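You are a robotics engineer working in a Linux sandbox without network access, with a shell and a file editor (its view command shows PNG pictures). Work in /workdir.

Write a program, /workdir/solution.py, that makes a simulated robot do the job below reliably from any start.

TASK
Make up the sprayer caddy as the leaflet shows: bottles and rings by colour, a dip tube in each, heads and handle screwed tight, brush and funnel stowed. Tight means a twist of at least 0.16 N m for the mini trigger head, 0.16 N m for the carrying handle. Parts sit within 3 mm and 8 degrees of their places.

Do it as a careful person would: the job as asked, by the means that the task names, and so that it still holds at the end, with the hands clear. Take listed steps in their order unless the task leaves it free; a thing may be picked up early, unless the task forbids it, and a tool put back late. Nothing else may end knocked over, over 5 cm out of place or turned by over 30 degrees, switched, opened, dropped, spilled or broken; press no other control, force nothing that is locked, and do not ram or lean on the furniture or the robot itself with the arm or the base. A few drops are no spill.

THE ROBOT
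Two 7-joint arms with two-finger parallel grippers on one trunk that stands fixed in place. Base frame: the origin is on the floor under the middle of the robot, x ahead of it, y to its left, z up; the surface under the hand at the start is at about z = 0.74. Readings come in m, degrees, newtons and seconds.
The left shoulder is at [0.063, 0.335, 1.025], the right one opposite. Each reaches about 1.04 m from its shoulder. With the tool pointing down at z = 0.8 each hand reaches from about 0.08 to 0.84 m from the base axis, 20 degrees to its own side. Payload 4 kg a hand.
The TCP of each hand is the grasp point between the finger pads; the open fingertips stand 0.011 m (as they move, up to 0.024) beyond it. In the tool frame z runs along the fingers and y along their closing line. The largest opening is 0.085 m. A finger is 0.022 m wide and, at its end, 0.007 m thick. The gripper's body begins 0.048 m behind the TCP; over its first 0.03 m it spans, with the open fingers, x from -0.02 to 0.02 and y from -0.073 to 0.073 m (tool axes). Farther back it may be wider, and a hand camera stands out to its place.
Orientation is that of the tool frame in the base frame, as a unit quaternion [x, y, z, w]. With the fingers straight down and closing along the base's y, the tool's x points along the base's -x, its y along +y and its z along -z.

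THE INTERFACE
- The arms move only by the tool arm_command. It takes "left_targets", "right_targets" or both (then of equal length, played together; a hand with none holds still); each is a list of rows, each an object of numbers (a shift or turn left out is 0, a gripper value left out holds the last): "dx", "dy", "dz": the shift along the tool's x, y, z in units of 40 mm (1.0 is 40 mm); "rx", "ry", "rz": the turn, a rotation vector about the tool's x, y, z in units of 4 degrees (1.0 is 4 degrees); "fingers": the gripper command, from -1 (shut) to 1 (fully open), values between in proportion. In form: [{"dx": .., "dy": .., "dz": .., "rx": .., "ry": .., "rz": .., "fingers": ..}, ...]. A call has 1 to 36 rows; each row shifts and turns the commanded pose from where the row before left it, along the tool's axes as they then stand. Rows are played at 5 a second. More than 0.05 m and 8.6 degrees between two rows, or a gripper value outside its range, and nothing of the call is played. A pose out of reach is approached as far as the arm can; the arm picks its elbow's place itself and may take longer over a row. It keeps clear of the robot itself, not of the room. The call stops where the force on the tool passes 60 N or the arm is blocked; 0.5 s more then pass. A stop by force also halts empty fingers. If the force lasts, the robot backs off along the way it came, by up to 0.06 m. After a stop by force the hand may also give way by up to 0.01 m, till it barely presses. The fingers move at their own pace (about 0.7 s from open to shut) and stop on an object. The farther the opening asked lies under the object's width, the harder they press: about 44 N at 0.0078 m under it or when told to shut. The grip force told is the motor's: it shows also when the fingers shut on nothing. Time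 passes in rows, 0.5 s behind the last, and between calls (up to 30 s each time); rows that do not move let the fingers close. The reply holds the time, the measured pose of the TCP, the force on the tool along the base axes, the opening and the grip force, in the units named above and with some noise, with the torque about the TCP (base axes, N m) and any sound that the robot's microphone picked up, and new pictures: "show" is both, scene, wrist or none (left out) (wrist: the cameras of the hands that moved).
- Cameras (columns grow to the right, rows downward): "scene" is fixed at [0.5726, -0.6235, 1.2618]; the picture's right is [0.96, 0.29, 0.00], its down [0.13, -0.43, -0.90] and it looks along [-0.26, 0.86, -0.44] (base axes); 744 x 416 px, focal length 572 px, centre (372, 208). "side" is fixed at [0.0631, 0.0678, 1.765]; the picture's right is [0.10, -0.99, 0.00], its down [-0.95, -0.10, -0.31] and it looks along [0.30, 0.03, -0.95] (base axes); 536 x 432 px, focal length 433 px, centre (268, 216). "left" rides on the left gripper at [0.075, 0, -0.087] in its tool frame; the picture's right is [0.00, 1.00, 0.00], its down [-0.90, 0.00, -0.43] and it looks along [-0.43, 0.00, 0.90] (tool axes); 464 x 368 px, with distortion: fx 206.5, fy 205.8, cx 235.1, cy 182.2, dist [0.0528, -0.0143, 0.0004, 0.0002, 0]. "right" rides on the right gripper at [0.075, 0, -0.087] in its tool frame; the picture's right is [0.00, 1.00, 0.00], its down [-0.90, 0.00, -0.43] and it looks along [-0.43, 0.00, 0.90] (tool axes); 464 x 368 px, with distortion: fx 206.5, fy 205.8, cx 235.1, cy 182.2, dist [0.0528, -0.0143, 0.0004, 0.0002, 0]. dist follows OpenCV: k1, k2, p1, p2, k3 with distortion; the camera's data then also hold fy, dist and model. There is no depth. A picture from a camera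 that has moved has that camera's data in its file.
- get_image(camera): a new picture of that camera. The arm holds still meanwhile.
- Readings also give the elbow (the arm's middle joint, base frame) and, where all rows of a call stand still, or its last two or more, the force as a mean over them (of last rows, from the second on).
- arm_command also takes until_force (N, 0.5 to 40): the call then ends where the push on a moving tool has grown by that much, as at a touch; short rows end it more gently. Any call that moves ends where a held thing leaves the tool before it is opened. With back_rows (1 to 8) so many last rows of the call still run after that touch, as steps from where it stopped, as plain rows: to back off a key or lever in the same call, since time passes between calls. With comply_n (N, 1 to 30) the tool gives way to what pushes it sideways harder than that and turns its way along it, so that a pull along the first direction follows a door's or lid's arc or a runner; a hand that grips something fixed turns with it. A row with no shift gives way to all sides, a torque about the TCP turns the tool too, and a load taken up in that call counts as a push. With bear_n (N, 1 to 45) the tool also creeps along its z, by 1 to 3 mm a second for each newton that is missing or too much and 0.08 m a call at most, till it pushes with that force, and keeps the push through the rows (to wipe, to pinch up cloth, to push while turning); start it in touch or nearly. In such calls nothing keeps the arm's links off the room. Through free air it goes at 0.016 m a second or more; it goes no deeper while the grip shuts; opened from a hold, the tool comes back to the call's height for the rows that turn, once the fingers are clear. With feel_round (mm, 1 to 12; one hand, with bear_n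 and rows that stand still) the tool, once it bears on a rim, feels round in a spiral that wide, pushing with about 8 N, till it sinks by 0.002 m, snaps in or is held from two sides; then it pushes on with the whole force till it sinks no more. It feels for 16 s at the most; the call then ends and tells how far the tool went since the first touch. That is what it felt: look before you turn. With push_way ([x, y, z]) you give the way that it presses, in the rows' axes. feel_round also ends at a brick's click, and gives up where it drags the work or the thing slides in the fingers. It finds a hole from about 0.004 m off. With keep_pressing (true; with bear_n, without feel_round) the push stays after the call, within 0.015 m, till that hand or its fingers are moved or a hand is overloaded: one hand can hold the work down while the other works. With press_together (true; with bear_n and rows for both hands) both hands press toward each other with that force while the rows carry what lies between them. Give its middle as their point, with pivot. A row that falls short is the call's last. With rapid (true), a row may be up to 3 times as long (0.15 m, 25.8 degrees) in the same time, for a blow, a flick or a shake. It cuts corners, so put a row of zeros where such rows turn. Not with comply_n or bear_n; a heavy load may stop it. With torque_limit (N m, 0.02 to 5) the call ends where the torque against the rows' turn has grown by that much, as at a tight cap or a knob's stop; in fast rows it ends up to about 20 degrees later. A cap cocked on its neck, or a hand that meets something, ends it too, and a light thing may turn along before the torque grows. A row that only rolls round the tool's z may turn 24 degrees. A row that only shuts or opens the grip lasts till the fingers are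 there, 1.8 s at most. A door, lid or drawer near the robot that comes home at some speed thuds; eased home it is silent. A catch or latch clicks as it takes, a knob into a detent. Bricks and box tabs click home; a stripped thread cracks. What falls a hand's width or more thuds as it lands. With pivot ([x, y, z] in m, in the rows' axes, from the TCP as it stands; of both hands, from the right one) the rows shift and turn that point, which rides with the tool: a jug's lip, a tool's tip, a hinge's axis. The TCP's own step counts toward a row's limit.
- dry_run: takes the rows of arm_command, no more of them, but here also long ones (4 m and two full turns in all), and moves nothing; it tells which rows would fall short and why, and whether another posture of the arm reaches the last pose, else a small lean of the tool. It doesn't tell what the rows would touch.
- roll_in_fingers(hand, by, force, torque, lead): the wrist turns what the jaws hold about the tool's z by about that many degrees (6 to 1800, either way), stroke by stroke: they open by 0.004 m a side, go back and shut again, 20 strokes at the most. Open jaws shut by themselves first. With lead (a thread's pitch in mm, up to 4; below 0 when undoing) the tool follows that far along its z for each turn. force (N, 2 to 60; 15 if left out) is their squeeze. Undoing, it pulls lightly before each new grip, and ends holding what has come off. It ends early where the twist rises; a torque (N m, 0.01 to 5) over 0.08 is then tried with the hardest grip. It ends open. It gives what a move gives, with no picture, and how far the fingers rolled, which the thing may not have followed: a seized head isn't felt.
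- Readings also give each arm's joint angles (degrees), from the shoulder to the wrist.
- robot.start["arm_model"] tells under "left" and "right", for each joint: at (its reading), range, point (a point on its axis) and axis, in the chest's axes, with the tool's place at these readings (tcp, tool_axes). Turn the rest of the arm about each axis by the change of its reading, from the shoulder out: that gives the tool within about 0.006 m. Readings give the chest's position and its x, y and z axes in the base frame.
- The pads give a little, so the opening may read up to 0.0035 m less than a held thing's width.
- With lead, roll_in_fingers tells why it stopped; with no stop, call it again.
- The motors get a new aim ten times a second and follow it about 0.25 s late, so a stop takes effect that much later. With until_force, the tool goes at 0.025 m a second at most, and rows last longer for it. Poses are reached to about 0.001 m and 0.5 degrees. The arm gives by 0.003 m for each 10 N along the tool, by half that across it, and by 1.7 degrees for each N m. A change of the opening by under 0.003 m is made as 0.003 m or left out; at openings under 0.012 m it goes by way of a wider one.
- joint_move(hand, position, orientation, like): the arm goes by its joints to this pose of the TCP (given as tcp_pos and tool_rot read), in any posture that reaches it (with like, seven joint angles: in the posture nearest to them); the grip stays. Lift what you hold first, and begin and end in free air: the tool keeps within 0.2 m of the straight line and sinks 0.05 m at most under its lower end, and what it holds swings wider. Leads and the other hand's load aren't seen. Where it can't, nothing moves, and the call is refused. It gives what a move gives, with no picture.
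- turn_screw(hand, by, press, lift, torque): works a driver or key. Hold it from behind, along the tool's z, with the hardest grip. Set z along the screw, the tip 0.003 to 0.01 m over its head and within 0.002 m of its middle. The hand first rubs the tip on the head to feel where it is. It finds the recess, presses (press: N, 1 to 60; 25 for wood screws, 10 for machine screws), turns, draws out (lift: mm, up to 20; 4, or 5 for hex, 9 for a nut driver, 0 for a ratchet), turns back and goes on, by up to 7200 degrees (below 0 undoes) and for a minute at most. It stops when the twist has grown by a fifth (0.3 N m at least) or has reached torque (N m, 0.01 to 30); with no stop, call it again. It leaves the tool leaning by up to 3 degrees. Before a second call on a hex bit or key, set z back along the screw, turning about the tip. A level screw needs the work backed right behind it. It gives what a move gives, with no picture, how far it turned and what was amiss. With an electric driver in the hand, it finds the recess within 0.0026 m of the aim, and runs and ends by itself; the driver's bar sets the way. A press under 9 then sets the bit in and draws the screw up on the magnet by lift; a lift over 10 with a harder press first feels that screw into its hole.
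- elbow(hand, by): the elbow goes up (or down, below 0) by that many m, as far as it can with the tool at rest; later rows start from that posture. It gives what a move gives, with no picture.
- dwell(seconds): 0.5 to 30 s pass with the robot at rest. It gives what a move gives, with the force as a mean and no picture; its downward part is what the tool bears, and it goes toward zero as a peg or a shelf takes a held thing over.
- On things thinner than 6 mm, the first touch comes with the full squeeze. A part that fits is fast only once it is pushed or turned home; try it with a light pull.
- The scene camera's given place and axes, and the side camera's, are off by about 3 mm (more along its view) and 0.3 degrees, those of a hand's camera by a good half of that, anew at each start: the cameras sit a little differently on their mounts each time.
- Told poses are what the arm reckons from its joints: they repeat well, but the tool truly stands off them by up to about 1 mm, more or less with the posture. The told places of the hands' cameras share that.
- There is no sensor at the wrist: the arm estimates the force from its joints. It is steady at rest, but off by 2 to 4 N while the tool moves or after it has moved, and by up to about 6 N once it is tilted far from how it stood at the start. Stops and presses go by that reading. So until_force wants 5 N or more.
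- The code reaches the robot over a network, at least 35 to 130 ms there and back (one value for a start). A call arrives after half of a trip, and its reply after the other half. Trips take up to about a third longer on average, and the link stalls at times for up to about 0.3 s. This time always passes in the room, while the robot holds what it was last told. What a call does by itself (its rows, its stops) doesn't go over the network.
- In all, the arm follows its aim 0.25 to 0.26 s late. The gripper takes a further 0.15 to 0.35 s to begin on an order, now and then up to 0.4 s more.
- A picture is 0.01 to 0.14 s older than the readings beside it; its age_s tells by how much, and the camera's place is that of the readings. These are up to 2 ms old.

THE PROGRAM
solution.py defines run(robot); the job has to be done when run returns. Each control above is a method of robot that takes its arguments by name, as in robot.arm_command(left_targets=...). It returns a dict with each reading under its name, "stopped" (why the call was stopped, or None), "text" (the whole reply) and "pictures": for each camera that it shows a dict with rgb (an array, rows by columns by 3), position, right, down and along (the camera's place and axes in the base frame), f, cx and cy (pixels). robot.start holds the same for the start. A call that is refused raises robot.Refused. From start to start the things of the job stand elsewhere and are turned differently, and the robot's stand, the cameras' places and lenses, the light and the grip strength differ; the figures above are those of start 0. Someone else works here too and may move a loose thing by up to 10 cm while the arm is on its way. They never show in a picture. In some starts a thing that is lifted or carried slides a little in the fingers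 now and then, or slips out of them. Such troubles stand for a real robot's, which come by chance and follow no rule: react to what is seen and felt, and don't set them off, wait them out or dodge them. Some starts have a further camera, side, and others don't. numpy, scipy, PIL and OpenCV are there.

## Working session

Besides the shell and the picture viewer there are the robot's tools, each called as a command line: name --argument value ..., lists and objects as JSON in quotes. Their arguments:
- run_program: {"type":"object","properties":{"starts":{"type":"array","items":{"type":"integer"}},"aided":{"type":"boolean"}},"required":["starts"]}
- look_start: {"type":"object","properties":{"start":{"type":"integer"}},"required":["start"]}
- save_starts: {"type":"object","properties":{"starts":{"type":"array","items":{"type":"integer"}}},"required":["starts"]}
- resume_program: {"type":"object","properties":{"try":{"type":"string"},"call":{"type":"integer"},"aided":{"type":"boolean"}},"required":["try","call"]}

Start 0 reads:
time_s: 0.0
left_tcp_pos: [0.4989, 0.3977, 1.0072]
left_tool_rot: [0.004, 1.0, 0.002, 0.0]
left_force: [0.0, 0.0, 0.0]
left_torque: [0.0, 0.0, 0.0]
left_opening: 0.0853
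left_grasp_force: 0.1
left_joint angles: [29.0, 27.4, 57.9, 90.0, -23.6, 75.8, -147.6]
left_elbow: [0.2381, 0.2411, 1.3959]
right_tcp_pos: [0.3759, -0.0089, 1.0583]
right_tool_rot: [-0.001, 1.0, 0.0, 0.0]
right_force: [0.0, 0.0, 0.0]
right_torque: [0.0, 0.0, 0.0]
right_opening: 0.0853
right_grasp_force: 0.2
right_joint angles: [44.0, 19.6, -2.0, 80.2, 0.7, 80.2, 134.1]
right_elbow: [0.1651, -0.2361, 1.4209]
chest position: [0.0002, 0.0002, 1.0248]
chest axes: [[1.0, 0.0, 0.0], [0.0, 1.0, 0.0], [0.0, 0.0, 1.0]]
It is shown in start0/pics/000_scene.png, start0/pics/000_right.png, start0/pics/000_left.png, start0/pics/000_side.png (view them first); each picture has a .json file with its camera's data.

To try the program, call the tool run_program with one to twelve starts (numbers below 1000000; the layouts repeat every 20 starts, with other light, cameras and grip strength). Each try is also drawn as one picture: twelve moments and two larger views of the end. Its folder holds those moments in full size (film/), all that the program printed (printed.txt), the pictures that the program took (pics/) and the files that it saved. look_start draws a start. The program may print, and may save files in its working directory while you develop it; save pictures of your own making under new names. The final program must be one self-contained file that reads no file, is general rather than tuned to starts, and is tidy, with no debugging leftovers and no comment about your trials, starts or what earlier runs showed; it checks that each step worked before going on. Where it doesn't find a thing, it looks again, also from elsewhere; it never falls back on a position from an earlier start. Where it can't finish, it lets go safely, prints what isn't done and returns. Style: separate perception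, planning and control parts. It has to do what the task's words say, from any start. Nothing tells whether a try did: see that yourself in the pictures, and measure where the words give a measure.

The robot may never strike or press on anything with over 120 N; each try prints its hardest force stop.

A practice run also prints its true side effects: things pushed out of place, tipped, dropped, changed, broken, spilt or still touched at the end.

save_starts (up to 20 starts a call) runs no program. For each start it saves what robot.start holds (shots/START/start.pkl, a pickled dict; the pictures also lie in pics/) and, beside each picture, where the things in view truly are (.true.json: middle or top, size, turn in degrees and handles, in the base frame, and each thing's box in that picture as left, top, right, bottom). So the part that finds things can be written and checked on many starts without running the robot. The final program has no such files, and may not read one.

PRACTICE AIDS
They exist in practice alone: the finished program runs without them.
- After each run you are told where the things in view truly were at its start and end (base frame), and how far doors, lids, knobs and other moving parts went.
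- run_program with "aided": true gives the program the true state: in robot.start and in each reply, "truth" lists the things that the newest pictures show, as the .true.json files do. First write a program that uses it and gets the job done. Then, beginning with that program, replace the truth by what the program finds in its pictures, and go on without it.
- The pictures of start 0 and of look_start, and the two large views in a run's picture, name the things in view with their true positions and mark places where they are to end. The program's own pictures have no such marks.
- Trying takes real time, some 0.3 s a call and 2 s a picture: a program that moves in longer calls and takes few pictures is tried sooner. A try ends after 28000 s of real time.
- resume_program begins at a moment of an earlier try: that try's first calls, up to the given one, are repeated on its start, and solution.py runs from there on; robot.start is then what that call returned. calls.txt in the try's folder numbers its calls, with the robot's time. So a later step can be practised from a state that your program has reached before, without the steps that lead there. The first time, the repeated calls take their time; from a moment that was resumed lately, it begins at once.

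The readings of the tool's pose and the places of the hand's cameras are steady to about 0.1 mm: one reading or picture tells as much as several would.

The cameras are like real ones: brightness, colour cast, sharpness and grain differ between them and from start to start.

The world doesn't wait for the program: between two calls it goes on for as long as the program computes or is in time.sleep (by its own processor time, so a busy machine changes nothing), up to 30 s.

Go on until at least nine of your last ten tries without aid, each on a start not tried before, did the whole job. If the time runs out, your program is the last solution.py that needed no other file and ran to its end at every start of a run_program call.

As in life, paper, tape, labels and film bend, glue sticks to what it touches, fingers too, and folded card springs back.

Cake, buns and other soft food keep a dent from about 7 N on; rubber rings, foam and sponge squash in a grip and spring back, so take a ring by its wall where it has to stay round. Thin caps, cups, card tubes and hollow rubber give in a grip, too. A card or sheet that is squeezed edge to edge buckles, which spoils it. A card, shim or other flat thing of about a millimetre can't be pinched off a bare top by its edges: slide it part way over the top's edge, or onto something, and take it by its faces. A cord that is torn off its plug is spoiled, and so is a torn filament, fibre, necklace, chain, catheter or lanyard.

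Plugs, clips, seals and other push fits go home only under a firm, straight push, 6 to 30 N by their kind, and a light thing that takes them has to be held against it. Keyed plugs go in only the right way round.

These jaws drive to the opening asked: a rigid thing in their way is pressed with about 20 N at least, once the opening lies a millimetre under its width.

```bash
cd /workdir; ls -laR . | head -50; nproc; free -g; python3 -c "import numpy, scipy, cv2, PIL; print(numpy.__version__, scipy.__version__, cv2.__version__, PIL.__version__)"; python3 --version; pip list 2>/dev/null
```

```text
.:
total 16
drwxr-xr-x  4 agent agent 4096 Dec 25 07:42 .
drwxr-xr-x 22 root  root  4096 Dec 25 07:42 ..
drwxr-xr-x  2 agent agent 4096 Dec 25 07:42 pics
drwxr-xr-x  3 agent agent 4096 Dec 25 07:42 start0

./pics:
total 8
drwxr-xr-x 2 agent agent 4096 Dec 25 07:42 .
drwxr-xr-x 4 agent agent 4096 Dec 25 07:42 ..

./start0:
total 12
drwxr-xr-x 3 agent agent 4096 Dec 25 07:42 .
drwxr-xr-x 4 agent agent 4096 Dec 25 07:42 ..
drwxr-xr-x 2 agent agent 4096 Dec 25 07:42 pics

./start0/pics:
total 1356
drwxr-xr-x 2 agent agent   4096 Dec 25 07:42 .
drwxr-xr-x 3 agent agent   4096 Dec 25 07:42 ..
-rw-r--r-- 1 agent agent    273 Jan  1  1970 000_left.json
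-rw-r--r-- 1 agent agent 235116 Jan  1  1970 000_left.png
-rw-r--r-- 1 agent agent    274 Jan  1  1970 000_right.json
-rw-r--r-- 1 agent agent 269071 Jan  1  1970 000_right.png
-rw-r--r-- 1 agent agent    197 Jan  1  1970 000_scene.json
-rw-r--r-- 1 agent agent 428531 Jan  1  1970 000_scene.png
-rw-r--r-- 1 agent agent    194 Jan  1  1970 000_side.json
-rw-r--r-- 1 agent agent 423362 Jan  1  1970 000_side.png
2
               total        used        free      shared  buff/cache   available
Mem:               3           0           3           0           0           3
Swap:              0           0           0
2.3.5 1.16.1 4.12.0 12.3.0
Python 3.13.15
```

View /workdir/start0/pics/000_scene.png

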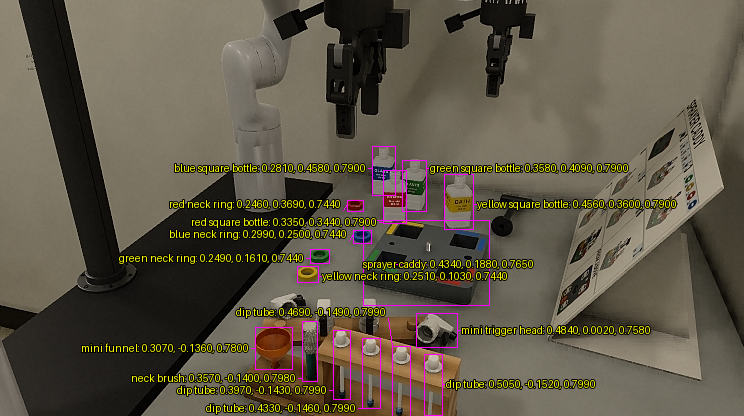

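View /workdir/start0/pics/000_side.png

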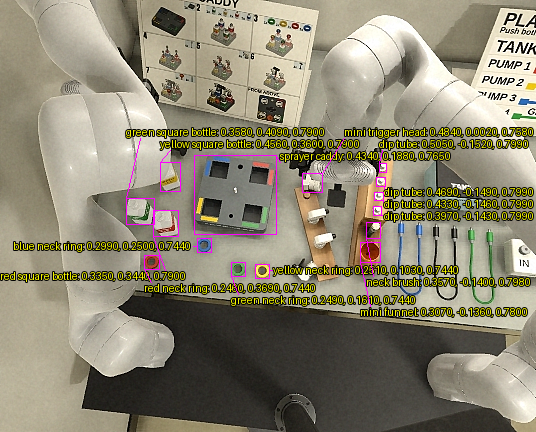

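View /workdir/start0/pics/000_left.png

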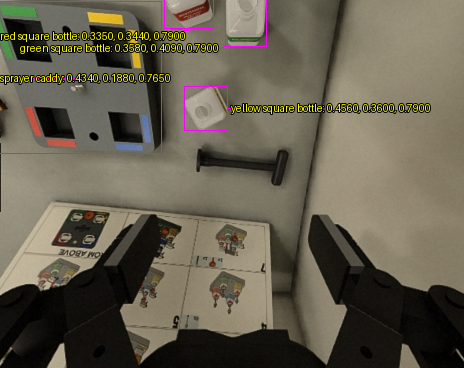

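View /workdir/start0/pics/000_right.png

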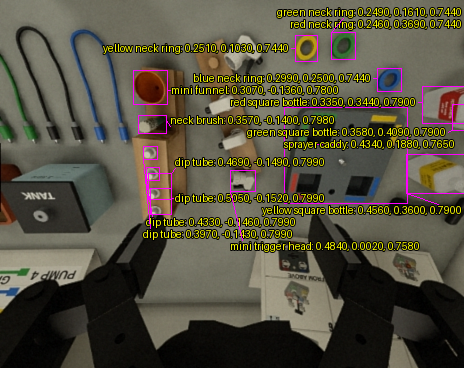

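save_starts --starts '[0,1,2,3,4,5,6,7,8,9,10,11,12,13,14,15,16,17,18,19]'

```text
shots/0: start.pkl, pics/000_scene.true.json, pics/000_right.true.json, pics/000_left.true.json, pics/000_side.true.json
shots/1: start.pkl, pics/000_scene.true.json, pics/000_right.true.json, pics/000_left.true.json, pics/000_side.true.json
shots/2: start.pkl, pics/000_scene.true.json, pics/000_right.true.json, pics/000_left.true.json, pics/000_side.true.json
shots/3: start.pkl, pics/000_scene.true.json, pics/000_right.true.json, pics/000_left.true.json, pics/000_side.true.json
shots/4: start.pkl, pics/000_scene.true.json, pics/000_right.true.json, pics/000_left.true.json, pics/000_side.true.json
shots/5: start.pkl, pics/000_scene.true.json, pics/000_right.true.json, pics/000_left.true.json, pics/000_side.true.json
shots/6: start.pkl, pics/000_scene.true.json, pics/000_right.true.json, pics/000_left.true.json, pics/000_side.true.json
shots/7: start.pkl, pics/000_scene.true.json, pics/000_right.true.json, pics/000_left.true.json, pics/000_side.true.json
shots/8: start.pkl, pics/000_scene.true.json, pics/000_right.true.json, pics/000_left.true.json, pics/000_side.true.json
shots/9: start.pkl, pics/000_scene.true.json, pics/000_right.true.json, pics/000_left.true.json, pics/000_side.true.json
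shots/10: start.pkl, pics/000_scene.true.json, pics/000_right.true.json, pics/000_left.true.json, pics/000_side.true.json
shots/11: start.pkl, pics/000_scene.true.json, pics/000_right.true.json, pics/000_left.true.json, pics/000_side.true.json
shots/12: start.pkl, pics/000_scene.true.json, pics/000_right.true.json, pics/000_left.true.json, pics/000_side.true.json
shots/13: start.pkl, pics/000_scene.true.json, pics/000_right.true.json, pics/000_left.true.json, pics/000_side.true.json
shots/14: start.pkl, pics/000_scene.true.json, pics/000_right.true.json, pics/000_left.true.json, pics/000_side.true.json
shots/15: start.pkl, pics/000_scene.true.json, pics/000_right.true.json, pics/000_left.true.json, pics/000_side.true.json
shots/16: start.pkl, pics/000_scene.true.json, pics/000_right.true.json, pics/000_left.true.json, pics/000_side.true.json
shots/17: start.pkl, pics/000_scene.true.json, pics/000_right.true.json, pics/000_left.true.json, pics/000_side.true.json
shots/18: start.pkl, pics/000_scene.true.json, pics/000_right.true.json, pics/000_left.true.json, pics/000_side.true.json
shots/19: start.pkl, pics/000_scene.true.json, pics/000_right.true.json, pics/000_left.true.json, pics/000_side.true.json
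```

```bash
cd /workdir; cat start0/pics/*.json; ls -R shots | head -40
```

```text
{"position": [0.4232, 0.3983, 1.0945], "right": [0.0081, 1.0, 0.0018], "down": [0.9032, -0.008, 0.4292], "along": [0.4292, -0.0018, -0.9033], "f": 206.5, "cx": 235.1, "cy": 182.2, "fy": 205.8, "dist": [0.0528, -0.0143, 0.0004, 0.0002, 0], "model": "radial", "age_s": 0.083}{"position": [0.3011, -0.0085, 1.1458], "right": [-0.0021, 1.0, -0.0012], "down": [0.903, 0.0023, 0.4297], "along": [0.4297, -0.0001, -0.903], "f": 206.5, "cx": 235.1, "cy": 182.2, "fy": 205.8, "dist": [0.0528, -0.0143, 0.0004, 0.0002, 0], "model": "radial", "age_s": 0.099}{"position": [0.5726, -0.6235, 1.2618], "right": [0.957, 0.2899, 0.0], "down": [0.1289, -0.4256, -0.8957], "along": [-0.2597, 0.8572, -0.4447], "f": 571.5, "cx": 372.0, "cy": 208.0, "age_s": 0.084}{"position": [0.0631, 0.0678, 1.765], "right": [0.102, -0.9948, 0.0], "down": [-0.9471, -0.0971, -0.306], "along": [0.3044, 0.0312, -0.952], "f": 432.9, "cx": 268.0, "cy": 216.0, "age_s": 0.087}shots:
0
1
10
11
12
13
14
15
16
17
18
19
2
3
4
5
6
7
8
9

shots/0:
pics
start.pkl

shots/0/pics:
000_left.json
000_left.png
000_left.true.json
000_right.json
000_right.png
000_right.true.json
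000_scene.json
000_scene.png
000_scene.true.json
000_side.json
000_side.png
000_side.true.json
```

```bash
cd /workdir; python3 -c "
import pickle, json, numpy as np
s=pickle.load(open('shots/0/start.pkl','rb'))
for k,v in s.items():
    if k=='pictures':
        for c,p in v.items():
            print(c,{a:(b.shape if hasattr(b,'shape') and b.ndim>1 else b) for a,b in p.items()})
    else: print(k,v)
"; for c in scene side left right; do echo $c; cat shots/0/pics/000_$c.true.json; echo; done
```

```text
stopped None
text time_s: 0.0
left_tcp_pos: [0.4989, 0.3977, 1.0072]
left_tool_rot: [0.004, 1.0, 0.002, 0.0]
left_force: [0.0, 0.0, 0.0]
left_torque: [0.0, 0.0, 0.0]
left_opening: 0.0853
left_grasp_force: 0.1
left_joint angles: [29.0, 27.4, 57.9, 90.0, -23.6, 75.8, -147.6]
left_elbow: [0.2381, 0.2411, 1.3959]
right_tcp_pos: [0.3759, -0.0089, 1.0583]
right_tool_rot: [-0.001, 1.0, 0.0, 0.0]
right_force: [0.0, 0.0, 0.0]
right_torque: [0.0, 0.0, 0.0]
right_opening: 0.0853
right_grasp_force: 0.2
right_joint angles: [44.0, 19.6, -2.0, 80.2, 0.7, 80.2, 134.1]
right_elbow: [0.1651, -0.2361, 1.4209]
chest position: [0.0002, 0.0002, 1.0248]
chest axes: [[1.0, 0.0, 0.0], [0.0, 1.0, 0.0], [0.0, 0.0, 1.0]]
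time_s 0.0
left_tcp_pos [0.4989, 0.3977, 1.0072]
left_tool_rot [0.004, 1.0, 0.002, 0.0]
left_force [0.0, 0.0, 0.0]
left_torque [0.0, 0.0, 0.0]
left_opening 0.0853
left_grasp_force 0.1
left_joint angles [29.0, 27.4, 57.9, 90.0, -23.6, 75.8, -147.6]
left_elbow [0.2381, 0.2411, 1.3959]
right_tcp_pos [0.3759, -0.0089, 1.0583]
right_tool_rot [-0.001, 1.0, 0.0, 0.0]
right_force [0.0, 0.0, 0.0]
right_torque [0.0, 0.0, 0.0]
right_opening 0.0853
right_grasp_force 0.2
right_joint angles [44.0, 19.6, -2.0, 80.2, 0.7, 80.2, 134.1]
right_elbow [0.1651, -0.2361, 1.4209]
chest position [0.0002, 0.0002, 1.0248]
chest axes [[1.0, 0.0, 0.0], [0.0, 1.0, 0.0], [0.0, 0.0, 1.0]]
scene {'position': array([ 0.5726, -0.6235,  1.2618]), 'right': array([0.957 , 0.2899, 0.    ]), 'down': array([ 0.1289, -0.4256, -0.8957]), 'along': array([-0.2597,  0.8572, -0.4447]), 'f': 571.5, 'cx': 372.0, 'cy': 208.0, 'age_s': 0.084, 'rgb': (416, 744, 3)}
right {'position': array([ 0.3011, -0.0085,  1.1458]), 'right': array([-0.0021,  1.    , -0.0012]), 'down': array([0.903 , 0.0023, 0.4297]), 'along': array([ 4.297e-01, -1.000e-04, -9.030e-01]), 'f': 206.5, 'cx': 235.1, 'cy': 182.2, 'fy': 205.8, 'dist': array([ 0.0528, -0.0143,  0.0004,  0.0002,  0.    ]), 'model': 'radial', 'age_s': 0.099, 'rgb': (368, 464, 3)}
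left {'position': array([0.4232, 0.3983, 1.0945]), 'right': array([0.0081, 1.    , 0.0018]), 'down': array([ 0.9032, -0.008 ,  0.4292]), 'along': array([ 0.4292, -0.0018, -0.9033]), 'f': 206.5, 'cx': 235.1, 'cy': 182.2, 'fy': 205.8, 'dist': array([ 0.0528, -0.0143,  0.0004,  0.0002,  0.    ]), 'model': 'radial', 'age_s': 0.083, 'rgb': (368, 464, 3)}
side {'position': array([0.0631, 0.0678, 1.765 ]), 'right': array([ 0.102 , -0.9948,  0.    ]), 'down': array([-0.9471, -0.0971, -0.306 ]), 'along': array([ 0.3044,  0.0312, -0.952 ]), 'f': 432.9, 'cx': 268.0, 'cy': 216.0, 'age_s': 0.087, 'rgb': (432, 536, 3)}
arm_model {'left': {'at': [28.98, 27.38, 57.93, 90.0, -23.57, 75.78, -147.63], 'range': [[-175.0, 175.0], [-126.0, 126.0], [-175.0, 175.0], [2.0, 145.0], [-175.0, 175.0], [-117.0, 117.0], [-175.0, 175.0]], 'point': [[0.06, 0.33, -0.1284], [0.0626, 0.3347, 0.0], [0.1503, 0.2934, 0.1868], [0.2376, 0.2412, 0.3711], [0.4116, 0.3428, 0.3177], [0.4989, 0.397, 0.2919], [0.499, 0.3973, 0.1244]], 'axis': [[0.0, 0.0, -1.0], [0.4845, 0.8748, 0.0], [0.4024, -0.2228, 0.8879], [-0.401, 0.8291, 0.3897], [0.823, 0.5129, -0.2442], [-0.5284, 0.849, 0.0022], [0.0001, 0.0026, -1.0]], 'slides': [False, False, False, False, False, False, False], 'tcp': [0.499, 0.3977, -0.0176], 'tool_axes': [[-1.0, 0.0083, -0.0001], [0.0083, 1.0, 0.0026], [0.0001, 0.0026, -1.0]]}, 'right': {'at': [43.97, 19.59, -2.0, 80.22, 0.74, 80.21, 134.14], 'range': [[-175.0, 175.0], [-126.0, 126.0], [-175.0, 175.0], [2.0, 145.0], [-175.0, 175.0], [-117.0, 117.0], [-175.0, 175.0]], 'point': [[0.06, -0.33, -0.1284], [0.0637, -0.3339, 0.0], [0.1189, -0.2895, 0.1982], [0.1651, -0.2361, 0.3965], [0.3033, -0.084, 0.3611], [0.3758, -0.0088, 0.343], [0.3757, -0.0088, 0.1756]], 'axis': [[0.0, 0.0, 1.0], [-0.6942, 0.7197, 0.0],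 [-0.2414, -0.2328, -0.9421], [-0.7174, 0.6965, 0.0117], [-0.685, -0.7084, 0.1703], [-0.719, 0.695, -0.001], [-0.0005, 0.0009, 1.0]], 'slides': [False, False, False, False, False, False, False], 'tcp': [0.3758, -0.0089, 0.0335], 'tool_axes': [[-1.0, -0.002, -0.0005], [-0.002, 1.0, -0.0009], [0.0005, -0.0009, -1.0]]}}
scene
{"time_s": 0.0, "things": [{"name": "sprayer caddy", "centre": [0.434, 0.188, 0.765], "size": [0.176, 0.176, 0.05], "yaw": -93.0, "tilt": 0, "foot_top_z": [0.74, 0.79], "box": [363, 220, 489, 305]}, {"name": "blue square bottle", "centre": [0.281, 0.458, 0.79], "size": [0.042, 0.042, 0.101], "yaw": 3.0, "tilt": 0, "foot_top_z": [0.74, 0.841], "box": [372, 146, 395, 195]}, {"name": "blue neck ring", "centre": [0.299, 0.25, 0.744], "size": [0.033, 0.033, 0.009], "yaw": 65.0, "tilt": 0, "foot_top_z": [0.74, 0.749], "box": [353, 230, 371, 243]}, {"name": "dip tube", "centre": [0.505, -0.152, 0.799], "size": [0.02, 0.02, 0.098], "yaw": 85.0, "tilt": 0, "foot_top_z": [0.75, 0.848], "box": [424, 354, 442, 415]}, {"name": "red square bottle", "centre": [0.335, 0.344, 0.79], "size": [0.042, 0.042, 0.101], "yaw": -74.0, "tilt": 0, "foot_top_z": [0.74, 0.841], "box": [383, 170, 406, 223]}, {"name": "red neck ring", "centre": [0.246, 0.369, 0.744], "size": [0.033, 0.033, 0.009], "yaw": 121.0, "tilt": 0, "foot_top_z": [0.74, 0.749], "box": [347, 200, 363, 211]}, {"name": "dip tube", "centre": [0.469, -0.149, 0.799], "size": [0.02, 0.02, 0.098], "yaw": 85.0, "tilt": 0, "foot_top_z": [0.75, 0.848], "box": [392, 346, 410, 416]}, {"name": "yellow square bottle", "centre": [0.456, 0.36, 0.79], "size": [0.042, 0.042, 0.101], "yaw": -153.0, "tilt": 0, "foot_top_z": [0.74, 0.841], "box": [444, 174, 473, 229]}, {"name": "yellow neck ring", "centre": [0.251, 0.103, 0.744], "size":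 [0.033, 0.033, 0.009], "yaw": 88.0, "tilt": 0, "foot_top_z": [0.74, 0.749], "box": [297, 266, 318, 282]}, {"name": "dip tube", "centre": [0.433, -0.146, 0.799], "size": [0.02, 0.02, 0.098], "yaw": 85.0, "tilt": 0, "foot_top_z": [0.75, 0.848], "box": [362, 338, 380, 408]}, {"name": "green square bottle", "centre": [0.358, 0.409, 0.79], "size": [0.042, 0.042, 0.101], "yaw": 90.0, "tilt": 0, "foot_top_z": [0.74, 0.841], "box": [402, 160, 426, 211]}, {"name": "green neck ring", "centre": [0.249, 0.161, 0.744], "size": [0.033, 0.033, 0.009], "yaw": 91.0, "tilt": 0, "foot_top_z": [0.74, 0.749], "box": [310, 249, 329, 263]}, {"name": "dip tube", "centre": [0.397, -0.143, 0.799], "size": [0.02, 0.02, 0.098], "yaw": 85.0, "tilt": 0, "foot_top_z": [0.75, 0.848], "box": [333, 330, 350, 399]}, {"name": "neck brush", "centre": [0.357, -0.14, 0.798], "size": [0.015, 0.015, 0.1], "yaw": 85.0, "tilt": 0, "foot_top_z": [0.748, 0.848], "box": [302, 321, 317, 381]}, {"name": "mini funnel", "centre": [0.307, -0.136, 0.78], "size": [0.044, 0.042, 0.064], "yaw": 85.0, "tilt": 0, "foot_top_z": [0.748, 0.812], "box": [255, 327, 292, 369]}, {"name": "mini trigger head", "centre": [0.484, 0.002, 0.758], "size": [0.05, 0.027, 0.046], "yaw": 165.0, "tilt": 103, "foot_top_z": [0.732, 0.785], "box": [416, 313, 457, 347]}]}
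side
{"time_s": 0.0, "things": [{"name": "sprayer caddy", "centre": [0.434, 0.188, 0.765], "size": [0.176, 0.176, 0.05], "yaw": -93.0, "tilt": 0, "foot_top_z": [0.74, 0.79], "box": [194, 155, 276, 234]}, {"name": "blue square bottle", "centre": [0.281, 0.458, 0.79], "size": [0.042, 0.042, 0.101], "yaw": 3.0, "tilt": 0, "foot_top_z": [0.74, 0.841]}, {"name": "blue neck ring", "centre": [0.299, 0.25, 0.744], "size": [0.033, 0.033, 0.009], "yaw": 65.0, "tilt": 0, "foot_top_z": [0.74, 0.749], "box": [197, 238, 211, 252]}, {"name": "dip tube", "centre": [0.505, -0.152, 0.799], "size": [0.02, 0.02, 0.098], "yaw": 85.0, "tilt": 0, "foot_top_z": [0.75, 0.848], "box": [379, 163, 386, 172]}, {"name": "red square bottle", "centre": [0.335, 0.344, 0.79], "size": [0.042, 0.042, 0.101], "yaw": -74.0, "tilt": 0, "foot_top_z": [0.74, 0.841], "box": [153, 210, 178, 236]}, {"name": "red neck ring", "centre": [0.246, 0.369, 0.744], "size": [0.033, 0.033, 0.009], "yaw": 121.0, "tilt": 0, "foot_top_z": [0.74, 0.749], "box": [144, 255, 159, 269]}, {"name": "dip tube", "centre": [0.469, -0.149, 0.799], "size": [0.02, 0.02, 0.098], "yaw": 85.0, "tilt": 0, "foot_top_z": [0.75, 0.848], "box": [376, 177, 385, 186]}, {"name": "yellow square bottle", "centre": [0.456, 0.36, 0.79], "size": [0.042, 0.042, 0.101], "yaw": -153.0, "tilt": 0, "foot_top_z": [0.74, 0.841], "box": [160, 162, 180, 191]}, {"name": "yellow neck ring", "centre": [0.251, 0.103, 0.744], "size": [0.033, 0.033, 0.009], "yaw": 88.0, "tilt": 0, "foot_top_z": [0.74, 0.749], "box": [255, 264, 269, 278]}, {"name": "dip tube", "centre": [0.433, -0.146, 0.799], "size": [0.02, 0.02, 0.098], "yaw": 85.0, "tilt": 0, "foot_top_z": [0.75, 0.848], "box": [374, 192, 383, 200]}, {"name": "green square bottle", "centre": [0.358, 0.409, 0.79], "size":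 [0.042, 0.042, 0.101], "yaw": 90.0, "tilt": 0, "foot_top_z": [0.74, 0.841], "box": [126, 198, 154, 224]}, {"name": "green neck ring", "centre": [0.249, 0.161, 0.744], "size": [0.033, 0.033, 0.009], "yaw": 91.0, "tilt": 0, "foot_top_z": [0.74, 0.749], "box": [231, 262, 245, 276]}, {"name": "dip tube", "centre": [0.397, -0.143, 0.799], "size": [0.02, 0.02, 0.098], "yaw": 85.0, "tilt": 0, "foot_top_z": [0.75, 0.848], "box": [373, 206, 381, 215]}, {"name": "neck brush", "centre": [0.357, -0.14, 0.798], "size": [0.015, 0.015, 0.1], "yaw": 85.0, "tilt": 0, "foot_top_z": [0.748, 0.848], "box": [366, 222, 380, 238]}, {"name": "mini funnel", "centre": [0.307, -0.136, 0.78], "size": [0.044, 0.042, 0.064], "yaw": 85.0, "tilt": 0, "foot_top_z": [0.748, 0.812], "box": [360, 242, 380, 262]}, {"name": "mini trigger head", "centre": [0.484, 0.002, 0.758], "size": [0.05, 0.027, 0.046], "yaw": 165.0, "tilt": 103, "foot_top_z": [0.732, 0.785], "box": [302, 173, 322, 192]}]}
left
{"time_s": 0.0, "things": [{"name": "sprayer caddy", "centre": [0.434, 0.188, 0.765], "size": [0.176, 0.176, 0.05], "yaw": -93.0, "tilt": 0, "foot_top_z": [0.74, 0.79], "box": [-1, 1, 161, 153]}, {"name": "blue square bottle", "centre": [0.281, 0.458, 0.79], "size": [0.042, 0.042, 0.101], "yaw": 3.0, "tilt": 0, "foot_top_z": [0.74, 0.841]}, {"name": "blue neck ring", "centre": [0.299, 0.25, 0.744], "size": [0.033, 0.033, 0.009], "yaw": 65.0, "tilt": 0, "foot_top_z": [0.74, 0.749]}, {"name": "dip tube", "centre": [0.505, -0.152, 0.799], "size": [0.02, 0.02, 0.098], "yaw": 85.0, "tilt": 0, "foot_top_z": [0.75, 0.848]}, {"name": "red square bottle", "centre": [0.335, 0.344, 0.79], "size": [0.042, 0.042, 0.101], "yaw": -74.0, "tilt": 0, "foot_top_z": [0.74, 0.841], "box": [164, -5, 213, 28]}, {"name": "red neck ring",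 "centre": [0.246, 0.369, 0.744], "size": [0.033, 0.033, 0.009], "yaw": 121.0, "tilt": 0, "foot_top_z": [0.74, 0.749]}, {"name": "dip tube", "centre": [0.469, -0.149, 0.799], "size": [0.02, 0.02, 0.098], "yaw": 85.0, "tilt": 0, "foot_top_z": [0.75, 0.848]}, {"name": "yellow square bottle", "centre": [0.456, 0.36, 0.79], "size": [0.042, 0.042, 0.101], "yaw": -153.0, "tilt": 0, "foot_top_z": [0.74, 0.841], "box": [184, 86, 227, 130]}, {"name": "yellow neck ring", "centre": [0.251, 0.103, 0.744], "size": [0.033, 0.033, 0.009], "yaw": 88.0, "tilt": 0, "foot_top_z": [0.74, 0.749]}, {"name": "dip tube", "centre": [0.433, -0.146, 0.799], "size": [0.02, 0.02, 0.098], "yaw": 85.0, "tilt": 0, "foot_top_z": [0.75, 0.848]}, {"name": "green square bottle", "centre": [0.358, 0.409, 0.79], "size": [0.042, 0.042, 0.101], "yaw": 90.0, "tilt": 0, "foot_top_z": [0.74, 0.841], "box": [225, -5, 266, 46]}, {"name": "green neck ring", "centre": [0.249, 0.161, 0.744], "size": [0.033, 0.033, 0.009], "yaw": 91.0, "tilt": 0, "foot_top_z": [0.74, 0.749]}, {"name": "dip tube", "centre": [0.397, -0.143, 0.799], "size": [0.02, 0.02, 0.098], "yaw": 85.0, "tilt": 0, "foot_top_z": [0.75, 0.848]}, {"name": "neck brush", "centre": [0.357, -0.14, 0.798], "size": [0.015, 0.015, 0.1], "yaw": 85.0, "tilt": 0, "foot_top_z": [0.748, 0.848]}, {"name": "mini funnel", "centre": [0.307, -0.136, 0.78], "size": [0.044, 0.042, 0.064], "yaw": 85.0, "tilt": 0, "foot_top_z": [0.748, 0.812]}, {"name": "mini trigger head", "centre": [0.484, 0.002, 0.758], "size": [0.05, 0.027, 0.046], "yaw": 165.0, "tilt": 103, "foot_top_z": [0.732, 0.785]}]}
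right
{"time_s": 0.0, "things": [{"name": "sprayer caddy", "centre": [0.434, 0.188, 0.765], "size": [0.176, 0.176, 0.05], "yaw": -93.0, "tilt": 0, "foot_top_z": [0.74, 0.79], "box": [284, 107, 407, 203]}, {"name": "blue square bottle", "centre": [0.281, 0.458, 0.79], "size": [0.042, 0.042, 0.101], "yaw": 3.0, "tilt": 0, "foot_top_z": [0.74, 0.841]}, {"name": "blue neck ring", "centre": [0.299, 0.25, 0.744], "size": [0.033, 0.033, 0.009], "yaw": 65.0, "tilt": 0, "foot_top_z": [0.74, 0.749], "box": [377, 68, 401, 91]}, {"name": "dip tube", "centre": [0.505, -0.152, 0.799], "size": [0.02, 0.02, 0.098], "yaw": 85.0, "tilt": 0, "foot_top_z": [0.75, 0.848], "box": [150, 188, 171, 214]}, {"name": "red square bottle", "centre": [0.335, 0.344, 0.79], "size": [0.042, 0.042, 0.101], "yaw": -74.0, "tilt": 0, "foot_top_z": [0.74, 0.841], "box": [422, 86, 471, 123]}, {"name": "red neck ring", "centre": [0.246, 0.369, 0.744], "size": [0.033, 0.033, 0.009], "yaw": 121.0, "tilt": 0, "foot_top_z": [0.74, 0.749], "box": [464, 33, 472, 53]}, {"name": "dip tube", "centre": [0.469, -0.149, 0.799], "size": [0.02, 0.02, 0.098], "yaw": 85.0, "tilt": 0, "foot_top_z": [0.75, 0.848], "box": [148, 173, 171, 199]}, {"name": "yellow square bottle", "centre": [0.456, 0.36, 0.79], "size": [0.042, 0.042, 0.101], "yaw": -153.0, "tilt": 0, "foot_top_z": [0.74, 0.841], "box": [406, 154, 470, 193]}, {"name": "yellow neck ring", "centre": [0.251, 0.103, 0.744], "size": [0.033, 0.033, 0.009], "yaw": 88.0, "tilt": 0, "foot_top_z": [0.74, 0.749], "box": [295, 35, 317, 61]}, {"name": "dip tube", "centre": [0.433, -0.146, 0.799], "size": [0.02, 0.02, 0.098], "yaw": 85.0, "tilt": 0, "foot_top_z": [0.75, 0.848], "box": [146, 167, 159, 180]}, {"name": "green square bottle", "centre": [0.358, 0.409, 0.79], "size": [0.042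, 0.042, 0.101], "yaw": 90.0, "tilt": 0, "foot_top_z": [0.74, 0.841], "box": [452, 104, 471, 130]}, {"name": "green neck ring", "centre": [0.249, 0.161, 0.744], "size": [0.033, 0.033, 0.009], "yaw": 91.0, "tilt": 0, "foot_top_z": [0.74, 0.749], "box": [331, 32, 355, 59]}, {"name": "dip tube", "centre": [0.397, -0.143, 0.799], "size": [0.02, 0.02, 0.098], "yaw": 85.0, "tilt": 0, "foot_top_z": [0.75, 0.848], "box": [143, 146, 157, 159]}, {"name": "neck brush", "centre": [0.357, -0.14, 0.798], "size": [0.015, 0.015, 0.1], "yaw": 85.0, "tilt": 0, "foot_top_z": [0.748, 0.848], "box": [138, 115, 166, 133]}, {"name": "mini funnel", "centre": [0.307, -0.136, 0.78], "size": [0.044, 0.042, 0.064], "yaw": 85.0, "tilt": 0, "foot_top_z": [0.748, 0.812], "box": [133, 70, 167, 104]}, {"name": "mini trigger head", "centre": [0.484, 0.002, 0.758], "size": [0.05, 0.027, 0.046], "yaw": 165.0, "tilt": 103, "foot_top_z": [0.732, 0.785], "box": [230, 170, 255, 191]}]}
```

```bash
cd /workdir; mkdir -p v; python3 -c "
import cv2
for c in ['scene','side','left','right']:
    im=cv2.imread(f'shots/0/pics/000_{c}.png')
    cv2.imwrite(f'v/{c}.png',cv2.resize(im,None,fx=2.5,fy=2.5,interpolation=cv2.INTER_CUBIC))
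"
```

```text
(no output)
```

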